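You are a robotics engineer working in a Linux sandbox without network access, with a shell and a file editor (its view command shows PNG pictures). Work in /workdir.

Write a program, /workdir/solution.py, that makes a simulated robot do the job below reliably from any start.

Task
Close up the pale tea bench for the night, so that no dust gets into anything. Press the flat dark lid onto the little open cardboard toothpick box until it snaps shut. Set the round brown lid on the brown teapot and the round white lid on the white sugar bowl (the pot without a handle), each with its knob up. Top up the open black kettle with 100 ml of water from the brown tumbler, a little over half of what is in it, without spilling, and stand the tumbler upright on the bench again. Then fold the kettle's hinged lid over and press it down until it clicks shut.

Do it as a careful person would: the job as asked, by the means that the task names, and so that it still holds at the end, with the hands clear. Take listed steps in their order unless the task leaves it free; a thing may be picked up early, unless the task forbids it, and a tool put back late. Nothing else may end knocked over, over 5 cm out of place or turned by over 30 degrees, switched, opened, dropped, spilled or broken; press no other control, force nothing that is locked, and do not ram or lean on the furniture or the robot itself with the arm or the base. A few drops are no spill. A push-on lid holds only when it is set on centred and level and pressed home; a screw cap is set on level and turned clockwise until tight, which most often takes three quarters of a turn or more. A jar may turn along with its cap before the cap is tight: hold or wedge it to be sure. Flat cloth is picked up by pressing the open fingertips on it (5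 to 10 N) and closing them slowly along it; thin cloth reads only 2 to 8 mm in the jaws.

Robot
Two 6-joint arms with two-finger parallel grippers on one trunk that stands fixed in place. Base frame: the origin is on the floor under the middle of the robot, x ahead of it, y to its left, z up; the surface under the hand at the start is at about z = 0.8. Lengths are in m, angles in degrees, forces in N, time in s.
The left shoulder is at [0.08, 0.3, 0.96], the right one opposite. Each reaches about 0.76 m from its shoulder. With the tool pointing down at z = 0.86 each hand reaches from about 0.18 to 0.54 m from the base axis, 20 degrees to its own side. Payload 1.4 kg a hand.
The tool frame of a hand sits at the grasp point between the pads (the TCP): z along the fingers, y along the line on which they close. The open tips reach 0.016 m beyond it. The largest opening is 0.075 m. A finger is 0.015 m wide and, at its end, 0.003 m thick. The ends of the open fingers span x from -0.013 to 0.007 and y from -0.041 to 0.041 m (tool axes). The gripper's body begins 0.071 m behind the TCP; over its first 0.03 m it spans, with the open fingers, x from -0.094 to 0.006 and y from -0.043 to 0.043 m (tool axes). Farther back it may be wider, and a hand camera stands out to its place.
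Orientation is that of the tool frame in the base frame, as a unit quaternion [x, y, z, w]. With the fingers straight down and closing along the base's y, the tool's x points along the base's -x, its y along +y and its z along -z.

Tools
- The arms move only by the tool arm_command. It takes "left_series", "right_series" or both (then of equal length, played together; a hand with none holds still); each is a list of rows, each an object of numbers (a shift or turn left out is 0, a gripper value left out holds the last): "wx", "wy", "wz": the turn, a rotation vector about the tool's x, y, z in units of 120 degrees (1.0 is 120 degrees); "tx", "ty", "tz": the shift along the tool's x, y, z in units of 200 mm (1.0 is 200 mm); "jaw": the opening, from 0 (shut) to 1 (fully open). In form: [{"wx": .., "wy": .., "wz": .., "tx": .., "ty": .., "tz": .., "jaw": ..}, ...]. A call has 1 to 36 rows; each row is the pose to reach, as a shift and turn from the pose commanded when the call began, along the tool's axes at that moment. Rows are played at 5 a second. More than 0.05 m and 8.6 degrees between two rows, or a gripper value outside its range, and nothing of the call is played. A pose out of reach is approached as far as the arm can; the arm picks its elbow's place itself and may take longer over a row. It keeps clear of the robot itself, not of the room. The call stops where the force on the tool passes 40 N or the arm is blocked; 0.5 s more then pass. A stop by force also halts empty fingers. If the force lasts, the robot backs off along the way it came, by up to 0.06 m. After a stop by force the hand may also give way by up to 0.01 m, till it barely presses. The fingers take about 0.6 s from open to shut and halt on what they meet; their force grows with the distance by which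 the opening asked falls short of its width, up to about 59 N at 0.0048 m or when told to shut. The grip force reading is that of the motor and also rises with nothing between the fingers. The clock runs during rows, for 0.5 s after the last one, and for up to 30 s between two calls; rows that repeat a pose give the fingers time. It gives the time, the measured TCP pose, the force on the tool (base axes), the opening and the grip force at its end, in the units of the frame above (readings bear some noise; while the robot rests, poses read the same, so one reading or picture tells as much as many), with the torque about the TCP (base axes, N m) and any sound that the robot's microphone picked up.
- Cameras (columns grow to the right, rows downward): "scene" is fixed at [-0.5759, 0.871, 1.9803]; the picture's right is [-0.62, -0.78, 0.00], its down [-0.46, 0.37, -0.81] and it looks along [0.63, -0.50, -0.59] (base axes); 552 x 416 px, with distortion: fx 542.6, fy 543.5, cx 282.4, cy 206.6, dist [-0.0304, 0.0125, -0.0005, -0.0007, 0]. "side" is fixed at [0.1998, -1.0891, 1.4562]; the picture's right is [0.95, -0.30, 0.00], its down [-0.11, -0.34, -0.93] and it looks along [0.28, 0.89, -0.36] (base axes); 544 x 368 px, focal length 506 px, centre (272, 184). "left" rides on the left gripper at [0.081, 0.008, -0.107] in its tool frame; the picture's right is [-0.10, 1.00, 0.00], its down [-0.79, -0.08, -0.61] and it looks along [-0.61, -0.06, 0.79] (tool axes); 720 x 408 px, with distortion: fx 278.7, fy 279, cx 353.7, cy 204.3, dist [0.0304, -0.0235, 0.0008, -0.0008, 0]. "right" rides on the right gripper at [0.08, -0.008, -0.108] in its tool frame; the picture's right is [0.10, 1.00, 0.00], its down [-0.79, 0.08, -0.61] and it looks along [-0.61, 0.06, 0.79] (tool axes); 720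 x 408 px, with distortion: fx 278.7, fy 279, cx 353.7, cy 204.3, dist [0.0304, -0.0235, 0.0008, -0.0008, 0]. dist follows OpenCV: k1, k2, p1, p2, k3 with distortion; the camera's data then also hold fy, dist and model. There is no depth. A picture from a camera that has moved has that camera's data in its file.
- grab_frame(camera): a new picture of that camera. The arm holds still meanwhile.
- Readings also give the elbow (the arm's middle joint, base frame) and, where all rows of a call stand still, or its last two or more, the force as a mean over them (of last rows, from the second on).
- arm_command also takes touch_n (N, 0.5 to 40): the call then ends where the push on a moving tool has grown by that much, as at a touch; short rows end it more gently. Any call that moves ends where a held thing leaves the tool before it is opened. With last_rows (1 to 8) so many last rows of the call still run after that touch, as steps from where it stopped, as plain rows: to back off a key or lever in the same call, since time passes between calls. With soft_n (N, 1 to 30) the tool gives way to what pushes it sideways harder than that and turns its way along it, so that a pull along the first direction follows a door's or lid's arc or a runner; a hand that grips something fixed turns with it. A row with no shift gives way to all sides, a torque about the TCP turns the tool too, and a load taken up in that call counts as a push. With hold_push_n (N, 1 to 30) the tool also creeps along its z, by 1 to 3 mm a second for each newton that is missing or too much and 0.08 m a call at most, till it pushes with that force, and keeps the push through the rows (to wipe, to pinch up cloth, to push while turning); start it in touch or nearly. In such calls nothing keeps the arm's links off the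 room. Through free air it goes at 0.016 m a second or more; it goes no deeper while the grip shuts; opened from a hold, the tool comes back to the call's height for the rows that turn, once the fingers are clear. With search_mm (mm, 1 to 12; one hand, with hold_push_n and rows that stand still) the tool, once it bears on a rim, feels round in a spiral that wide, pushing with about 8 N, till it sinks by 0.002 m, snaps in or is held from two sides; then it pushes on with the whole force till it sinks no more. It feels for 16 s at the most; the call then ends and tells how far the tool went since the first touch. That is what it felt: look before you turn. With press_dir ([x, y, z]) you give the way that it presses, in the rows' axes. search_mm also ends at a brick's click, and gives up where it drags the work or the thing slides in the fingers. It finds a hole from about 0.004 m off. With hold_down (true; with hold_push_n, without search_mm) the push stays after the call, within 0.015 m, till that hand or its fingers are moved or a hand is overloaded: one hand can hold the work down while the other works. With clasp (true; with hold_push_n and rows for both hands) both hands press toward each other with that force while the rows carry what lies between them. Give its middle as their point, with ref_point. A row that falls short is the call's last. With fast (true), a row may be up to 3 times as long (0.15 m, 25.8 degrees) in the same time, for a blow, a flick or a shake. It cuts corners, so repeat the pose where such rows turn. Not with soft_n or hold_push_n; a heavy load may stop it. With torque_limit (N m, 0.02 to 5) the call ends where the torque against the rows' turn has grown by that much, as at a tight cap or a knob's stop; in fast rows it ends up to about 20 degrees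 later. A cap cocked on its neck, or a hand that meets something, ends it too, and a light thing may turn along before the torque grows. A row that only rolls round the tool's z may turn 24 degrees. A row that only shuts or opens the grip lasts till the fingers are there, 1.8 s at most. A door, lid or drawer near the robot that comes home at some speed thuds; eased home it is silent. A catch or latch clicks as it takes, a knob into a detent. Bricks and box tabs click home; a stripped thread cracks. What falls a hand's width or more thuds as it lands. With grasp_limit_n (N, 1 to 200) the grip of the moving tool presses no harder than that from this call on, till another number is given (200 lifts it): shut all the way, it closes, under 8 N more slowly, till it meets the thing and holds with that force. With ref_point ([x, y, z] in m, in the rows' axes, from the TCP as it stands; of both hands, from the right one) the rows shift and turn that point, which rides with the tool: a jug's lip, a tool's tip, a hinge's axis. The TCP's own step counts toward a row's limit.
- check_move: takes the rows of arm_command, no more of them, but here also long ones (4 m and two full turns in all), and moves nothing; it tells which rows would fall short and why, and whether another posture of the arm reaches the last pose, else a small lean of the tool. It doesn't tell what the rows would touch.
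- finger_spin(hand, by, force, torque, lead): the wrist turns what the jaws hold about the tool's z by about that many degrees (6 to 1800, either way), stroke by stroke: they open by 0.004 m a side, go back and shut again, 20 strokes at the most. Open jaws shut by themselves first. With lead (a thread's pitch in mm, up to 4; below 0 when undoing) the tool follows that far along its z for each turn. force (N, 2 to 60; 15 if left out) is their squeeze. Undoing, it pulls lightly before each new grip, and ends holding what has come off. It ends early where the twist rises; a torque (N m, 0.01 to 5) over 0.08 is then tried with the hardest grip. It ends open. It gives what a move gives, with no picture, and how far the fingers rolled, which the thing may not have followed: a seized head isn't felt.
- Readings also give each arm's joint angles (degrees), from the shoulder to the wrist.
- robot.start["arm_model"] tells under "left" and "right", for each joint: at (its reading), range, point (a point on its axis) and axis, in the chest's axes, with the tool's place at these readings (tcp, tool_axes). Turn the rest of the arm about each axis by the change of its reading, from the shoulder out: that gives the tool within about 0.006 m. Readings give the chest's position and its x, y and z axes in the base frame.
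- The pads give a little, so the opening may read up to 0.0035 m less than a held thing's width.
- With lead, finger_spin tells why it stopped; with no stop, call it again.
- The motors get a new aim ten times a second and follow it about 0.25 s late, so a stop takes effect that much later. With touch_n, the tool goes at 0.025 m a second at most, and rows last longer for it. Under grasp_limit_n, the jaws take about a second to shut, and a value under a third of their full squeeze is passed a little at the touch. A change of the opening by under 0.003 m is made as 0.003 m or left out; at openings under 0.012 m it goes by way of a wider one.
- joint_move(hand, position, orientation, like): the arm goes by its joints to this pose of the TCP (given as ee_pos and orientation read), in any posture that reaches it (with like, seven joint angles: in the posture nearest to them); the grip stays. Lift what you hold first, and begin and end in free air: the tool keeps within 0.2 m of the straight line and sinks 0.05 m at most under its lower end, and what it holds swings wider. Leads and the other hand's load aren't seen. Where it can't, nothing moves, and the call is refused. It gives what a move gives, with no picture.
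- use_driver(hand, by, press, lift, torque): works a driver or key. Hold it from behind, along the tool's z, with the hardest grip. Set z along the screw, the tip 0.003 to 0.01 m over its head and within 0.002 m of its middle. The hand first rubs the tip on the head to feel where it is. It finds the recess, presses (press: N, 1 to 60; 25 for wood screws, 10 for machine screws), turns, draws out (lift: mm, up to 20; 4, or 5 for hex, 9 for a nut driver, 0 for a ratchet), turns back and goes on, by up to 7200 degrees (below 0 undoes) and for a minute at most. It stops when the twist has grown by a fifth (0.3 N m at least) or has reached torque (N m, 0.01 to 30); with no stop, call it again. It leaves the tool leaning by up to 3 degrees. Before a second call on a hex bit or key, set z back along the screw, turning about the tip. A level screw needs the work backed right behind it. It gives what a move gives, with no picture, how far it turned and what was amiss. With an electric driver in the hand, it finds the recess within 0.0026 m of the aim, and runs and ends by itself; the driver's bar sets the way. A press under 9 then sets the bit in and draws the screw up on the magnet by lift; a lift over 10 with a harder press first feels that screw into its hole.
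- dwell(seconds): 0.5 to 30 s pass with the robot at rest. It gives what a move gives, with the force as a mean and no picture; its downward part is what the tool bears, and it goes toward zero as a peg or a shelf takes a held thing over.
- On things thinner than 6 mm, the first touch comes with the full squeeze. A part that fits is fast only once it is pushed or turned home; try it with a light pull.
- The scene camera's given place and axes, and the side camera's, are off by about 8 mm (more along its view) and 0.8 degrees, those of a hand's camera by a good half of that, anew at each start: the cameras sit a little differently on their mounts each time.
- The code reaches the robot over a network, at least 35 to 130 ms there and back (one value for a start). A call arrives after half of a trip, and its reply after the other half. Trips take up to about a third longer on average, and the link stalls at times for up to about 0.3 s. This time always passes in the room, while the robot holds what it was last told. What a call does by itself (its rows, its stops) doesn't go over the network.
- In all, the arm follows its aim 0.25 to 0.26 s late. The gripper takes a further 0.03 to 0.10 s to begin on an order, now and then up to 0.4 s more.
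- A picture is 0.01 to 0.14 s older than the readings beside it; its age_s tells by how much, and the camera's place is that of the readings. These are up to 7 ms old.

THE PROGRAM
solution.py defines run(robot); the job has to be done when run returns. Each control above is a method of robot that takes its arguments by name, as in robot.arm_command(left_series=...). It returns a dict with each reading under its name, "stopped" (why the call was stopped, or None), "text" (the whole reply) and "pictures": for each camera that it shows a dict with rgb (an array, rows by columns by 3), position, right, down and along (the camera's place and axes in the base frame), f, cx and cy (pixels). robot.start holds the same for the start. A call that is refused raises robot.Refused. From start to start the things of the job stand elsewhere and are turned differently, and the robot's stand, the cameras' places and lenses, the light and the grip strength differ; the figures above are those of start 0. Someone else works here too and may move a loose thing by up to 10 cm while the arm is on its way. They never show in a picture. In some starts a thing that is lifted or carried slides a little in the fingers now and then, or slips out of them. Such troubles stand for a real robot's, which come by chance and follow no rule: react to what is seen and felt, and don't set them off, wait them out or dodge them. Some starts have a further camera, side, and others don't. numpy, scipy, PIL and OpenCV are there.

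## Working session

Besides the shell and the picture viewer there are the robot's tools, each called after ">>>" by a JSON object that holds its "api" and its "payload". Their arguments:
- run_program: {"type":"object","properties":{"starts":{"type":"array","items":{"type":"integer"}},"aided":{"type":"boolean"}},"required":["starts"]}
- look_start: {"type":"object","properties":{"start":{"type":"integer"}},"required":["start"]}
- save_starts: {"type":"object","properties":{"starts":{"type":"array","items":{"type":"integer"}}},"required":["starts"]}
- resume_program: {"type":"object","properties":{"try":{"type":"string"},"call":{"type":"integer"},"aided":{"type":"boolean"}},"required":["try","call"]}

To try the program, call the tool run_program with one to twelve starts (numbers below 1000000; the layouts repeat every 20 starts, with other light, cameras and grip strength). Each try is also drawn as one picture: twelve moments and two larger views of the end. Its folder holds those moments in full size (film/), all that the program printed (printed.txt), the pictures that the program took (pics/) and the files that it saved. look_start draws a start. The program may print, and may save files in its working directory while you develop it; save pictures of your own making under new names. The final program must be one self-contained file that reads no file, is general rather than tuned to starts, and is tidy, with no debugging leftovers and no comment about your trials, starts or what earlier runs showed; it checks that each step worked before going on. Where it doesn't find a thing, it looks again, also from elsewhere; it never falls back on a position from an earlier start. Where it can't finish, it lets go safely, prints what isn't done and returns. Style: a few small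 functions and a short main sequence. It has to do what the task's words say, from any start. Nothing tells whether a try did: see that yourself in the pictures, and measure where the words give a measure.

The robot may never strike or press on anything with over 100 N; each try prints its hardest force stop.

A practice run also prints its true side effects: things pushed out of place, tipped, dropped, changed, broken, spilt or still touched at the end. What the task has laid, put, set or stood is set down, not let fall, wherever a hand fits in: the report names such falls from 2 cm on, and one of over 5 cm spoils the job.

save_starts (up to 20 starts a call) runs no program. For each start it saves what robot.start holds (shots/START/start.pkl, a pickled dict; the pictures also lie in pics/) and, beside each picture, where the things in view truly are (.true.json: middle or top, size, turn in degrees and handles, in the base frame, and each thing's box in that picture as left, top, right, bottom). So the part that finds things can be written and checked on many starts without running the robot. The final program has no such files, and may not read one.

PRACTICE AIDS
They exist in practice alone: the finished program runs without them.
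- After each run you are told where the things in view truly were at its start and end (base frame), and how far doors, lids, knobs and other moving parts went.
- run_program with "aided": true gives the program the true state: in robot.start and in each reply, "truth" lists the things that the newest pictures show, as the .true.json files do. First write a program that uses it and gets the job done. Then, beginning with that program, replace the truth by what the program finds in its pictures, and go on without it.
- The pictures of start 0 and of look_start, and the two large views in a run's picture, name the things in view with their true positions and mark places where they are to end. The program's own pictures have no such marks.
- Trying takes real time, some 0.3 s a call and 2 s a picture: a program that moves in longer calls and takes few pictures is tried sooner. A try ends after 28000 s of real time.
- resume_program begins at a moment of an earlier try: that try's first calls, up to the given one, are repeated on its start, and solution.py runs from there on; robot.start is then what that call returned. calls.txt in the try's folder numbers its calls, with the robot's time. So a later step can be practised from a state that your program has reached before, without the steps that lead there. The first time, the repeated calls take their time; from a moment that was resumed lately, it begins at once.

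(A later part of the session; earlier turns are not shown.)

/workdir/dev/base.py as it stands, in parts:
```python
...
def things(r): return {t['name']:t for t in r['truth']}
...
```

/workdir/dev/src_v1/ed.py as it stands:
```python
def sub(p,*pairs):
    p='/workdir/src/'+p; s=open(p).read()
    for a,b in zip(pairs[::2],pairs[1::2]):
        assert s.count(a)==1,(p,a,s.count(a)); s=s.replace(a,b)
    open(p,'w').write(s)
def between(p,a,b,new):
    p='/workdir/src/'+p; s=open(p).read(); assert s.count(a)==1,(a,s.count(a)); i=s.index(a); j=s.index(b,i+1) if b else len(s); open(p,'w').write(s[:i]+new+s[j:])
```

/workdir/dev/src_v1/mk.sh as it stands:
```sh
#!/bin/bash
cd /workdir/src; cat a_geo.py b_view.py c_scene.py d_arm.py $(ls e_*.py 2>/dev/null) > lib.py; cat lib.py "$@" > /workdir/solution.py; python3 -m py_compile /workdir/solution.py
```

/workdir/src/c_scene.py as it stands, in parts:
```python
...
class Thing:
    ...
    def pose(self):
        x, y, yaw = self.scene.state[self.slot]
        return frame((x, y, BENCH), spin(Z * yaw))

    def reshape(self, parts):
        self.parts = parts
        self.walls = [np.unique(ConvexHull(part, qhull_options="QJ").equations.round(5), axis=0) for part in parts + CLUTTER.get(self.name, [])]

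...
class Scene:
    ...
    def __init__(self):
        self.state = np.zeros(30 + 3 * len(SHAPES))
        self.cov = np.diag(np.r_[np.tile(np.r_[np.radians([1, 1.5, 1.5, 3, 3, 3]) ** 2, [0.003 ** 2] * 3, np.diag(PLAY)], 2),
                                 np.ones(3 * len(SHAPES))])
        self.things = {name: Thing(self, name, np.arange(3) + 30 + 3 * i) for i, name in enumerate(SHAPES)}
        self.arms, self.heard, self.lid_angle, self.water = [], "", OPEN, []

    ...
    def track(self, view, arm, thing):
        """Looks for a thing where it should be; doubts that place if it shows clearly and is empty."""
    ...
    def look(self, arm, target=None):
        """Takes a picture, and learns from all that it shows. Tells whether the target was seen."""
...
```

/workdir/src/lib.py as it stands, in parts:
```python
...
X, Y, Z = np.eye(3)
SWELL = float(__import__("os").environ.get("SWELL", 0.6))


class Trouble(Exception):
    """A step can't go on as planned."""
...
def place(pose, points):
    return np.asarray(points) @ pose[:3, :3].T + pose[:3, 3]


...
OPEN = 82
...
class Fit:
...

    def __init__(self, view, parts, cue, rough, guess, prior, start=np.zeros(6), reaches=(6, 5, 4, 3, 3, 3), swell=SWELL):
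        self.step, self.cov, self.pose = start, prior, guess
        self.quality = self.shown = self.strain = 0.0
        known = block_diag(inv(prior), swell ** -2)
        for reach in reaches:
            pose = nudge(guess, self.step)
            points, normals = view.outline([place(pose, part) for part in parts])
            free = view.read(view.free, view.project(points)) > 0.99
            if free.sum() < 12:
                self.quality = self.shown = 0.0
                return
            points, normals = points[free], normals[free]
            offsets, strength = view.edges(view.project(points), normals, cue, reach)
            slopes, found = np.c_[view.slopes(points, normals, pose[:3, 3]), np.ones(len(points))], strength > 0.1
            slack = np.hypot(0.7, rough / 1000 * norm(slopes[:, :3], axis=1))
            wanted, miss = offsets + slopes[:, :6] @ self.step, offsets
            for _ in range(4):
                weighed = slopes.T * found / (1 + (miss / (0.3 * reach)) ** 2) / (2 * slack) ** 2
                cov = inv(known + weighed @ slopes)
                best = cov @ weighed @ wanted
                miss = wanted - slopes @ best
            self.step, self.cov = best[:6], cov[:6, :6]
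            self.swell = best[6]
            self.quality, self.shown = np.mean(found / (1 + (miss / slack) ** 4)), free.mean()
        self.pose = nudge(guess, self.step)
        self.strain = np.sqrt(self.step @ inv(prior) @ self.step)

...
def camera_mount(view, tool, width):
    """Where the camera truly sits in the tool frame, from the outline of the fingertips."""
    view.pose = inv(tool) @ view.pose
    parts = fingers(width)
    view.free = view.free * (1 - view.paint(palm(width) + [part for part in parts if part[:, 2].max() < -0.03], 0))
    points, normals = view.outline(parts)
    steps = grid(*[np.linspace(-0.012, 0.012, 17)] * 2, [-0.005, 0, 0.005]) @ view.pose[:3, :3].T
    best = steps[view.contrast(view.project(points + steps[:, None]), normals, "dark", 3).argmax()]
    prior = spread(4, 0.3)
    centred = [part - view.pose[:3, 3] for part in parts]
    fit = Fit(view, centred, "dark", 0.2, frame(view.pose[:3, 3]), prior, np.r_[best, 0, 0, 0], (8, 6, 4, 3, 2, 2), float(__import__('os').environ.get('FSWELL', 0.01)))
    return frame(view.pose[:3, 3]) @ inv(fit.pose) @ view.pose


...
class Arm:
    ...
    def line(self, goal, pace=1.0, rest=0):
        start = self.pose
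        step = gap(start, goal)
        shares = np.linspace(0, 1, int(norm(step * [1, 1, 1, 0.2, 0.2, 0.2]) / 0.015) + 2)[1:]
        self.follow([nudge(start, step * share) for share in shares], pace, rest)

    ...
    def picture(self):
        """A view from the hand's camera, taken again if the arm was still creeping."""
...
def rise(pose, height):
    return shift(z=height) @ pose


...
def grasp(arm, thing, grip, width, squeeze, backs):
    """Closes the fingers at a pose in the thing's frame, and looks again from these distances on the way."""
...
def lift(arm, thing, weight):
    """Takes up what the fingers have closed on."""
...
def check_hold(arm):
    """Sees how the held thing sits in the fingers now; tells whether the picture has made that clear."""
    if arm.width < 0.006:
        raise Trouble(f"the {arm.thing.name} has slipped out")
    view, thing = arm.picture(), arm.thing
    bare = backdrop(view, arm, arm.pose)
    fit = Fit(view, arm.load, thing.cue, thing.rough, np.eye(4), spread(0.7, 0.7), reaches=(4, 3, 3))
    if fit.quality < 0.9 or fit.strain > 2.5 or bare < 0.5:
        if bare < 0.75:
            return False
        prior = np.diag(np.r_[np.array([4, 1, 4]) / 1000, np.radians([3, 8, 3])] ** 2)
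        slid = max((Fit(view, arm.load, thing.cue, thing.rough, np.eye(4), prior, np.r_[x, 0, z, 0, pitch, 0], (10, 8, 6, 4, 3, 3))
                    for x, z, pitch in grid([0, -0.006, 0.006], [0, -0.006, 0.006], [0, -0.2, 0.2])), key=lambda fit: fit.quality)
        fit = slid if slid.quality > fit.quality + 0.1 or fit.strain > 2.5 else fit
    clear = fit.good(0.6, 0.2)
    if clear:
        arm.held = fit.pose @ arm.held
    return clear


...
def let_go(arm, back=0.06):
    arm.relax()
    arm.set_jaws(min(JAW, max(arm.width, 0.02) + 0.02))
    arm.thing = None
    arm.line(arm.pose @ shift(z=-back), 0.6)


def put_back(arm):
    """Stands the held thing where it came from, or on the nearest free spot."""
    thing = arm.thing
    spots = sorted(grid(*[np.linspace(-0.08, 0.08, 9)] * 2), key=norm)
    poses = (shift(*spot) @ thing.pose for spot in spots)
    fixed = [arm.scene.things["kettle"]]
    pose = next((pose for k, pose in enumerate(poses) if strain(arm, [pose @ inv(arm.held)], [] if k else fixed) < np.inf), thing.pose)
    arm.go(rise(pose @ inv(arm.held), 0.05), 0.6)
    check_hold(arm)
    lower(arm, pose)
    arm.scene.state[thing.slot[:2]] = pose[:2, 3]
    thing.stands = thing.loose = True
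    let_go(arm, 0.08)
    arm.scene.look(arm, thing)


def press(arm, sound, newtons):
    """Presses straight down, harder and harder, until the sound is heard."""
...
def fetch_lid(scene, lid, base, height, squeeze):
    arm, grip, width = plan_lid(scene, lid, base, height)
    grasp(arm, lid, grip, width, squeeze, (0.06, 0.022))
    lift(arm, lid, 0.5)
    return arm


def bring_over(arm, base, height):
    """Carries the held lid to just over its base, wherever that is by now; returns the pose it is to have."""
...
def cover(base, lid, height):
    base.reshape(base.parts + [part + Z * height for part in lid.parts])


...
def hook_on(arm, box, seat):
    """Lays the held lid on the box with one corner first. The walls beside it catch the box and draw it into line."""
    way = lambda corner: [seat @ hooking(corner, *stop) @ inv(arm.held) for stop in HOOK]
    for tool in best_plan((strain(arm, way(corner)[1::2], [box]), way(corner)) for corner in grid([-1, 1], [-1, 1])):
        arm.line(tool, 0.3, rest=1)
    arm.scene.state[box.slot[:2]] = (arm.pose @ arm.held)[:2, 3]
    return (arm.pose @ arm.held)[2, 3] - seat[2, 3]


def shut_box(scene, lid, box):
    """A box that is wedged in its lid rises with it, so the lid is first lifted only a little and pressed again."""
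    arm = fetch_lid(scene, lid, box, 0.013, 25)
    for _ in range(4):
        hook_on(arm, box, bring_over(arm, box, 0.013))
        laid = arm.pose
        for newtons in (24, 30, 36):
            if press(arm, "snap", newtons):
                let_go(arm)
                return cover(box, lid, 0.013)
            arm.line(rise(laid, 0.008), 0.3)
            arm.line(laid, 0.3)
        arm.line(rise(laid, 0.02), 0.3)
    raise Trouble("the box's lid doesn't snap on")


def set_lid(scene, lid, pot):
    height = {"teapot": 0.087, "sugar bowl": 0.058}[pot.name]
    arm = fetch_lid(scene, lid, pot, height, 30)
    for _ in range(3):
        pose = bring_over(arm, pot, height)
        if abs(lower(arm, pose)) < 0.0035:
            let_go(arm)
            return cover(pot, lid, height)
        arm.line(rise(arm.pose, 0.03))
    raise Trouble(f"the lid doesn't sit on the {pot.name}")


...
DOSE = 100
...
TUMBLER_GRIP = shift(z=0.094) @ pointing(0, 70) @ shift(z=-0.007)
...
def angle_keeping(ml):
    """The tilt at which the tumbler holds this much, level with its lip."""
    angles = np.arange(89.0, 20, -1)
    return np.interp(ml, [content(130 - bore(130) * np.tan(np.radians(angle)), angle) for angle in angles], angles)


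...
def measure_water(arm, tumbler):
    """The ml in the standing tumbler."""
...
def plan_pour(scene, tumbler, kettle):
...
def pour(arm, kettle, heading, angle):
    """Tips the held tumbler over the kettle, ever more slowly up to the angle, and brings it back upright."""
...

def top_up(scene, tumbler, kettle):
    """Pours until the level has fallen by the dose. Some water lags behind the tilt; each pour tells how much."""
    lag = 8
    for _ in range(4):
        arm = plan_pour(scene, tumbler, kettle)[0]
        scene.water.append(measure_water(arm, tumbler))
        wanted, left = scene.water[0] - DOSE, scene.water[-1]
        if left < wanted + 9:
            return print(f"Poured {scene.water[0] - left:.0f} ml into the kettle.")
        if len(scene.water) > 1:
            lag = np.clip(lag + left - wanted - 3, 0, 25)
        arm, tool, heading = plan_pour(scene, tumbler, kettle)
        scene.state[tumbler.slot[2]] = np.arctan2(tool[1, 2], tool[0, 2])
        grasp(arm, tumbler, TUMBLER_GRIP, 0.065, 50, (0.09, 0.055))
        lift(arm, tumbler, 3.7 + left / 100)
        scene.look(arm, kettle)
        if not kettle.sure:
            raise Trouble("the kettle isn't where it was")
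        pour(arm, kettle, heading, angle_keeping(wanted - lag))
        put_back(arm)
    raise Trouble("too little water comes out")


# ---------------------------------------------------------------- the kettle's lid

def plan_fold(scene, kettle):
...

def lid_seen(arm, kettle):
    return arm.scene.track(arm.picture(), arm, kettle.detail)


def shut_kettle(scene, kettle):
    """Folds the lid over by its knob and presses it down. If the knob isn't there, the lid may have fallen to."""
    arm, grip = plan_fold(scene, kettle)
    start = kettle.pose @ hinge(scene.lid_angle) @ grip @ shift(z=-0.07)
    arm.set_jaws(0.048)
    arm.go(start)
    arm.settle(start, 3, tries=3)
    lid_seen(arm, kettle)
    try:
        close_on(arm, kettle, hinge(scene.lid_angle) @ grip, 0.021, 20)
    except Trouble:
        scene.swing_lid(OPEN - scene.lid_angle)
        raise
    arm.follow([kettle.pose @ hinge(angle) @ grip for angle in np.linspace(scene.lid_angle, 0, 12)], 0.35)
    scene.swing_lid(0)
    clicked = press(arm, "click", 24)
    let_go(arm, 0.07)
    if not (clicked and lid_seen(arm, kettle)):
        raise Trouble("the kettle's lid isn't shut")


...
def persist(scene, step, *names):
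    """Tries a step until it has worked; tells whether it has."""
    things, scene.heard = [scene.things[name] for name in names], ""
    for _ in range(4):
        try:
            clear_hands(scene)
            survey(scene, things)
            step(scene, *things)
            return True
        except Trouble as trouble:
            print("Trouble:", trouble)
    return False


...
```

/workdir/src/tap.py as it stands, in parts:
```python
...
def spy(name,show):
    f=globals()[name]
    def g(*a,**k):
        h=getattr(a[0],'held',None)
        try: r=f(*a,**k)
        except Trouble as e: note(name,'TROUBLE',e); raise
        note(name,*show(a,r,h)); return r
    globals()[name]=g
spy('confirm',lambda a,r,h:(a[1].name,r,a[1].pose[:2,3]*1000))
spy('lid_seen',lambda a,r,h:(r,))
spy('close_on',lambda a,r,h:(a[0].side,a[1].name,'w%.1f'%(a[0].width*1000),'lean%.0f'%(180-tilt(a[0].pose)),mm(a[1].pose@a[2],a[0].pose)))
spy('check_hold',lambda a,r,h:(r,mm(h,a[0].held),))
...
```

```bash
cd /workdir/src; cat > /tmp/p.py <<'EOF'
from ed import *
sub('a_geo.py','SWELL = float(__import__("os").environ.get("SWELL", 0.6))\n','')
sub('b_view.py','swell=SWELL','swell=0.6',"float(__import__('os').environ.get('FSWELL', 0.01))","0.01","            self.swell = best[6]\n","")
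sub('c_scene.py','''    def reshape(self, parts):''','''    def put(self, pose):
        """Notes that the thing has been left at about this place."""
        self.scene.state[self.slot[:2]] = pose[:2, 3]
        self.scene.cov[self.slot[:2], self.slot[:2]] += 0.004 ** 2

    def reshape(self, parts):''',
'self.arms, self.heard, self.lid_angle, self.water = [], "", OPEN, []','self.arms, self.heard, self.lid_angle, self.full = [], "", OPEN, None')
sub('e_job.py','if bare < 0.75:','if bare < 0.65:',
'    arm.scene.state[thing.slot[:2]] = pose[:2, 3]\n','    thing.put(pose)\n',
'''    arm.scene.state[box.slot[:2]] = (arm.pose @ arm.held)[:2, 3]
''','''    box.put(arm.pose @ arm.held)
''')
between('e_job.py','def shut_box','def set_lid','''def shut_box(scene, lid, box):
    """If the lid doesn't snap, it is laid on anew; but a box that is wedged in it and rises with it is pressed again."""
    arm = fetch_lid(scene, lid, box, 0.013, 25)
    for _ in range(5):
        hook_on(arm, box, bring_over(arm, box, 0.013))
        laid = arm.pose
        for newtons in (24, 30, 36):
            arm.line(laid, 0.3)
            if press(arm, "snap", newtons):
                let_go(arm)
                return cover(box, lid, 0.013)
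            arm.line(rise(laid, 0.02), 0.3)
            if scene.track(arm.picture(), arm, box):
                break
    raise Trouble("the box's lid doesn't snap on")


''')
between('e_pour.py','def top_up','# ---------------------------------------------------------------- the kettle','''def top_up(scene, tumbler, kettle):
    """Pours until the level has fallen by the dose. Some water lags behind the tilt; each pour tells how much."""
    lag, aim = 5, None
    for _ in range(4):
        left = measure_water(plan_pour(scene, tumbler, kettle)[0], tumbler)
        scene.full = scene.full or left
        if scene.full - left > DOSE - 7:
            return print(f"Poured {scene.full - left:.0f} ml into the kettle.")
        if "click" in scene.heard:
            raise Trouble("the kettle's lid has fallen to")
        lag = lag if aim is None else (lag + left - aim) / 2
        aim = scene.full - DOSE - lag
        arm, tool, heading = plan_pour(scene, tumbler, kettle)
        scene.state[tumbler.slot[2]] = np.arctan2(tool[1, 2], tool[0, 2])
        grasp(arm, tumbler, TUMBLER_GRIP, 0.065, 50, (0.09, 0.055))
        lift(arm, tumbler, 3.7 + left / 100)
        scene.look(arm, kettle)
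        if not kettle.sure:
            raise Trouble("the kettle isn't where it was")
        pour(arm, kettle, heading, angle_keeping(aim))
        put_back(arm)
    raise Trouble("too little water comes out")


''')
sub('e_pour.py','''def lid_seen(arm, kettle):
    return arm.scene.track(arm.picture(), arm, kettle.detail)


''','','    lid_seen(arm, kettle)\n    try:','    scene.track(arm.picture(), arm, kettle.detail)\n    try:',
'if not (clicked and lid_seen(arm, kettle)):','if not clicked:',
'things, scene.heard = [scene.things[name] for name in names], ""','things = [scene.things[name] for name in names]')
sub('tap.py',"spy('lid_seen',lambda a,r,h:(r,))\n","")
EOF
cat ed.py; PYTHONPATH=. python3 /tmp/p.py; ./mk.sh tap.py; grep -n "swell\|environ" lib.py; cat t1.py t6.py
```

```text
def sub(p,*pairs):
    p='/workdir/src/'+p; s=open(p).read()
    for a,b in zip(pairs[::2],pairs[1::2]):
        assert s.count(a)==1,(p,a,s.count(a)); s=s.replace(a,b)
    open(p,'w').write(s)
def between(p,a,b,new):
    p='/workdir/src/'+p; s=open(p).read(); assert s.count(a)==1,(a,s.count(a)); i=s.index(a); j=s.index(b,i+1) if b else len(s); open(p,'w').write(s[:i]+new+s[j:])
270:    """The pose near a guess at which the parts' outline lies on the picture's edges. Blur may swell or
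273:    def __init__(self, view, parts, cue, rough, guess, prior, start=np.zeros(6), reaches=(6, 5, 4, 3, 3, 3), swell=0.6):
276:        known = block_diag(inv(prior), swell ** -2)
1075:    rim = Fit(view, mouth, "red", 0.3, shift(*best) @ pose, spread(5, 0.01), swell=0.01)
1082:                   reaches=(4, 3), swell=0.01)
from dv import *
import truth
for s in map(int,sys.argv[1:]) if sys.argv[1:] else runstarts(6):
    t0=time.time(); T0=truth.truth(s); o=[]
    for k,(sc,arm,T) in enumerate(replay(load(6,s))):
        sc.look(arm)
        o.append(''.join('-' if not t.stands else '?' if not t.sure else 'X' if norm(terr(t,T0)[:2])>35 or abs(terr(t,T0)[2])>10 else '.' for t in sc.things.values()))
    print(s,*o,round(time.time()-t0),'s',*[f'{terr(t,T0).round().astype(int)}' if t.stands else t.name+' MISSING' for t in sc.things.values()])
from t2 import *
def world(s):
    r=Fake(truth.start(s)); sc=Scene(); arms=[Arm(r,sc,x) for x in('left','right')]; setall(sc,truth.truth(s))
    for a in arms: a.q=a.solve(a.home)
    for t in sc.things.values(): t.sure=True
    return sc
if __name__=='__main__':
  for s in truth.starts():
    sc=world(s); T=sc.things; t0=time.time(); o=[]
    for l,b,h in(('box lid','box',.013),('teapot lid','teapot',.087),('sugar lid','sugar bowl',.058)):
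        try: p=plan_lid(sc,T[l],T[b],h); o.append((p[0].side[0],round(180-tilt(p[1])),round(p[2]*1000))); T[l].stands=False; cover(T[b],T[l],h)
        except Trouble: o.append('FAIL')
    try: p=plan_pour(sc,T['tumbler'],T['kettle']); o.append((p[0].side[0],p[2],len(list(islice(mouth_views(p[0],T['tumbler']),9)))))
    except Trouble: o.append('FAIL')
    try: p=plan_fold(sc,T['kettle']); o.append((p[0].side[0],round(180-tilt(p[1])),round(np.degrees(np.arctan2(p[1][1,2],p[1][0,2])))))
    except Trouble: o.append('FAIL')
    print(s,*o,round(time.time()-t0))
```

```bash
cd /workdir/src; export OMP_NUM_THREADS=1; (python3 t1.py > /tmp/t1.txt 2>&1 &) ; timeout 560 python3 t6.py; cat /tmp/t1.txt
```

```text
0 ('l', 28, 62) ('r', 40, 15) ('r', 46, 18) ('l', 50, 9) ('l', 80, 90) 20
2 ('l', 15, 62) ('r', 30, 15) ('r', 51, 18) ('l', 50, 9) ('l', 80, 90) 18
3 ('l', 28, 62) ('r', 46, 15) ('r', 46, 18) ('l', 70, 9) ('l', 95, 90) 18
4 ('l', 28, 62) ('r', 30, 15) ('l', 40, 18) ('l', 50, 9) ('l', 70, 90) 17
5 ('l', 15, 37) ('r', 40, 15) ('r', 40, 18) ('l', 50, 9) ('l', 80, 90) 19
6 ('l', 15, 37) ('r', 46, 15) ('r', 55, 18) ('l', 65, 9) ('l', 80, 90) 19
7 ('l', 15, 62) ('r', 30, 15) ('r', 30, 18) ('l', 50, 9) ('r', 80, 105) 19
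8 ('l', 15, 37) ('r', 0, 15) ('r', 46, 18) ('l', 50, 9) ('r', 80, 105) 18
9 ('l', 15, 62) ('r', 40, 15) ('r', 40, 18) ('l', 50, 9) ('r', 80, 105) 17
10 ('l', 28, 37) ('r', 40, 15) ('r', 40, 18) ('l', 70, 9) ('l', 95, 90) 19
11 ('l', 15, 62) ('r', 40, 15) ('r', 30, 18) ('l', 50, 9) ('r', 80, 90) 18
12 ('l', 15, 37) ('r', 15, 15) ('l', 30, 18) ('l', 50, 9) ('l', 70, 75) 20
13 ('l', 15, 37) ('r', 46, 15) ('r', 40, 18) ('l', 50, 9) ('l', 70, 90) 18
14 ('l', 28, 62) ('r', 30, 15) ('l', 30, 18) ('l', 50, 9) ('r', 80, 90) 16
15 ('l', 15, 62) ('r', 40, 15) ('r', 40, 18) ('l', 50, 9) ('l', 80, 90) 17
16 ('l', 28, 62) ('r', 30, 15) ('r', 30, 18) ('l', 50, 9) ('l', 80, 90) 18
17 ('l', 15, 37) ('r', 40, 15) ('r', 46, 18) ('l', 65, 9) ('l', 80, 90) 20
18 ('l', 28, 62) ('r', 40, 15) ('l', 40, 18) ('l', 50, 9) ('l', 70, 90) 18
19 ('l', 15, 62) ('r', 30, 15) ('l', 40, 18) ('l', 50, 9) ('l', 70, 90) 19
0 ....-.-- ....-..- ........ ........ ........ ........ ........ ........ 4 s [ 1 -2  0] [ 0 -3  0] [ 4 -2 -1] [ 3 -3 -1] [-1 -5  0] [-4 -4  0] [ 4 -4  0] [ 1 -4  0]
2 -...-X.- ....-..- ........ ........ ........ ........ ........ ........ 5 s [-2 -3  0] [-6 -3  0] [ 1 -3 -1] [ 0 -3 -1] [-3 -7  0] [-7 -5  0] [ 4 -4  0] [ 0 -6 -1]
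3 -.-.--.- -...--.- .....-.. .....-.. ........ ........ ........ ........ 5 s [1 0 0] [1 0 0] [-1  1  0] [0 0 1] [1 2 0] [2 1 0] [-2  2  0] [-1  2  1]
4 .-..-.-- .-..-.-. ......-. ......-. ......-. ......-. ........ ........ 5 s [-1 -3  0] [-2 -3  0] [ 0 -1  0] [ 0 -2  0] [-1 -3  0] [-2 -3  0] [ 0 -1  0] [-1 -2  1]
5 -......- .......- ........ ........ ........ ........ ........ ........ 4 s [ 0 -3  0] [-2 -3  0] [ 1 -2  0] [ 0 -3 -1] [ 1 -4  0] [-2 -4  0] [ 1 -2  0] [ 0 -3  0]
6 -..--.-- ....-..- ........ ........ ........ ........ ........ ........ 5 s [-1  0  0] [-2  0  0] [-2  0  0] [-1  0  0] [-1  1  0] [-2  1  0] [-3  0  0] [-2  1  0]
7 -..-...- .......- ........ ........ ........ ........ ........ ........ 5 s [1 0 0] [1 1 0] [-1  1  0] [0 0 0] [1 2 0] [1 2 0] [-2  1  0] [-1  2  1]
8 ....---- ....--.- ....--.. ....--.. ....-... ....-... ........ ........ 5 s [0 0 0] [1 0 0] [-1  0  1] [0 0 0] [0 2 0] [3 1 0] [-2  0  0] [-1  1  1]
9 --..X-.- .-...-.- .....-.. .....-.. ........ ........ ........ ........ 5 s [ 2 -1  0] [ 4 -1  0] [0 0 0] [ 1 -1  0] [3 0 0] [4 0 0] [0 2 0] [1 1 1]
10 -.---..- -......- ........ ........ ........ ........ ........ ........ 5 s [-1 -3  0] [-3 -2  0] [ 1 -2  0] [ 0 -3 -1] [ 0 -4  0] [-4 -4  0] [ 2 -3  0] [ 0 -4  0]
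```

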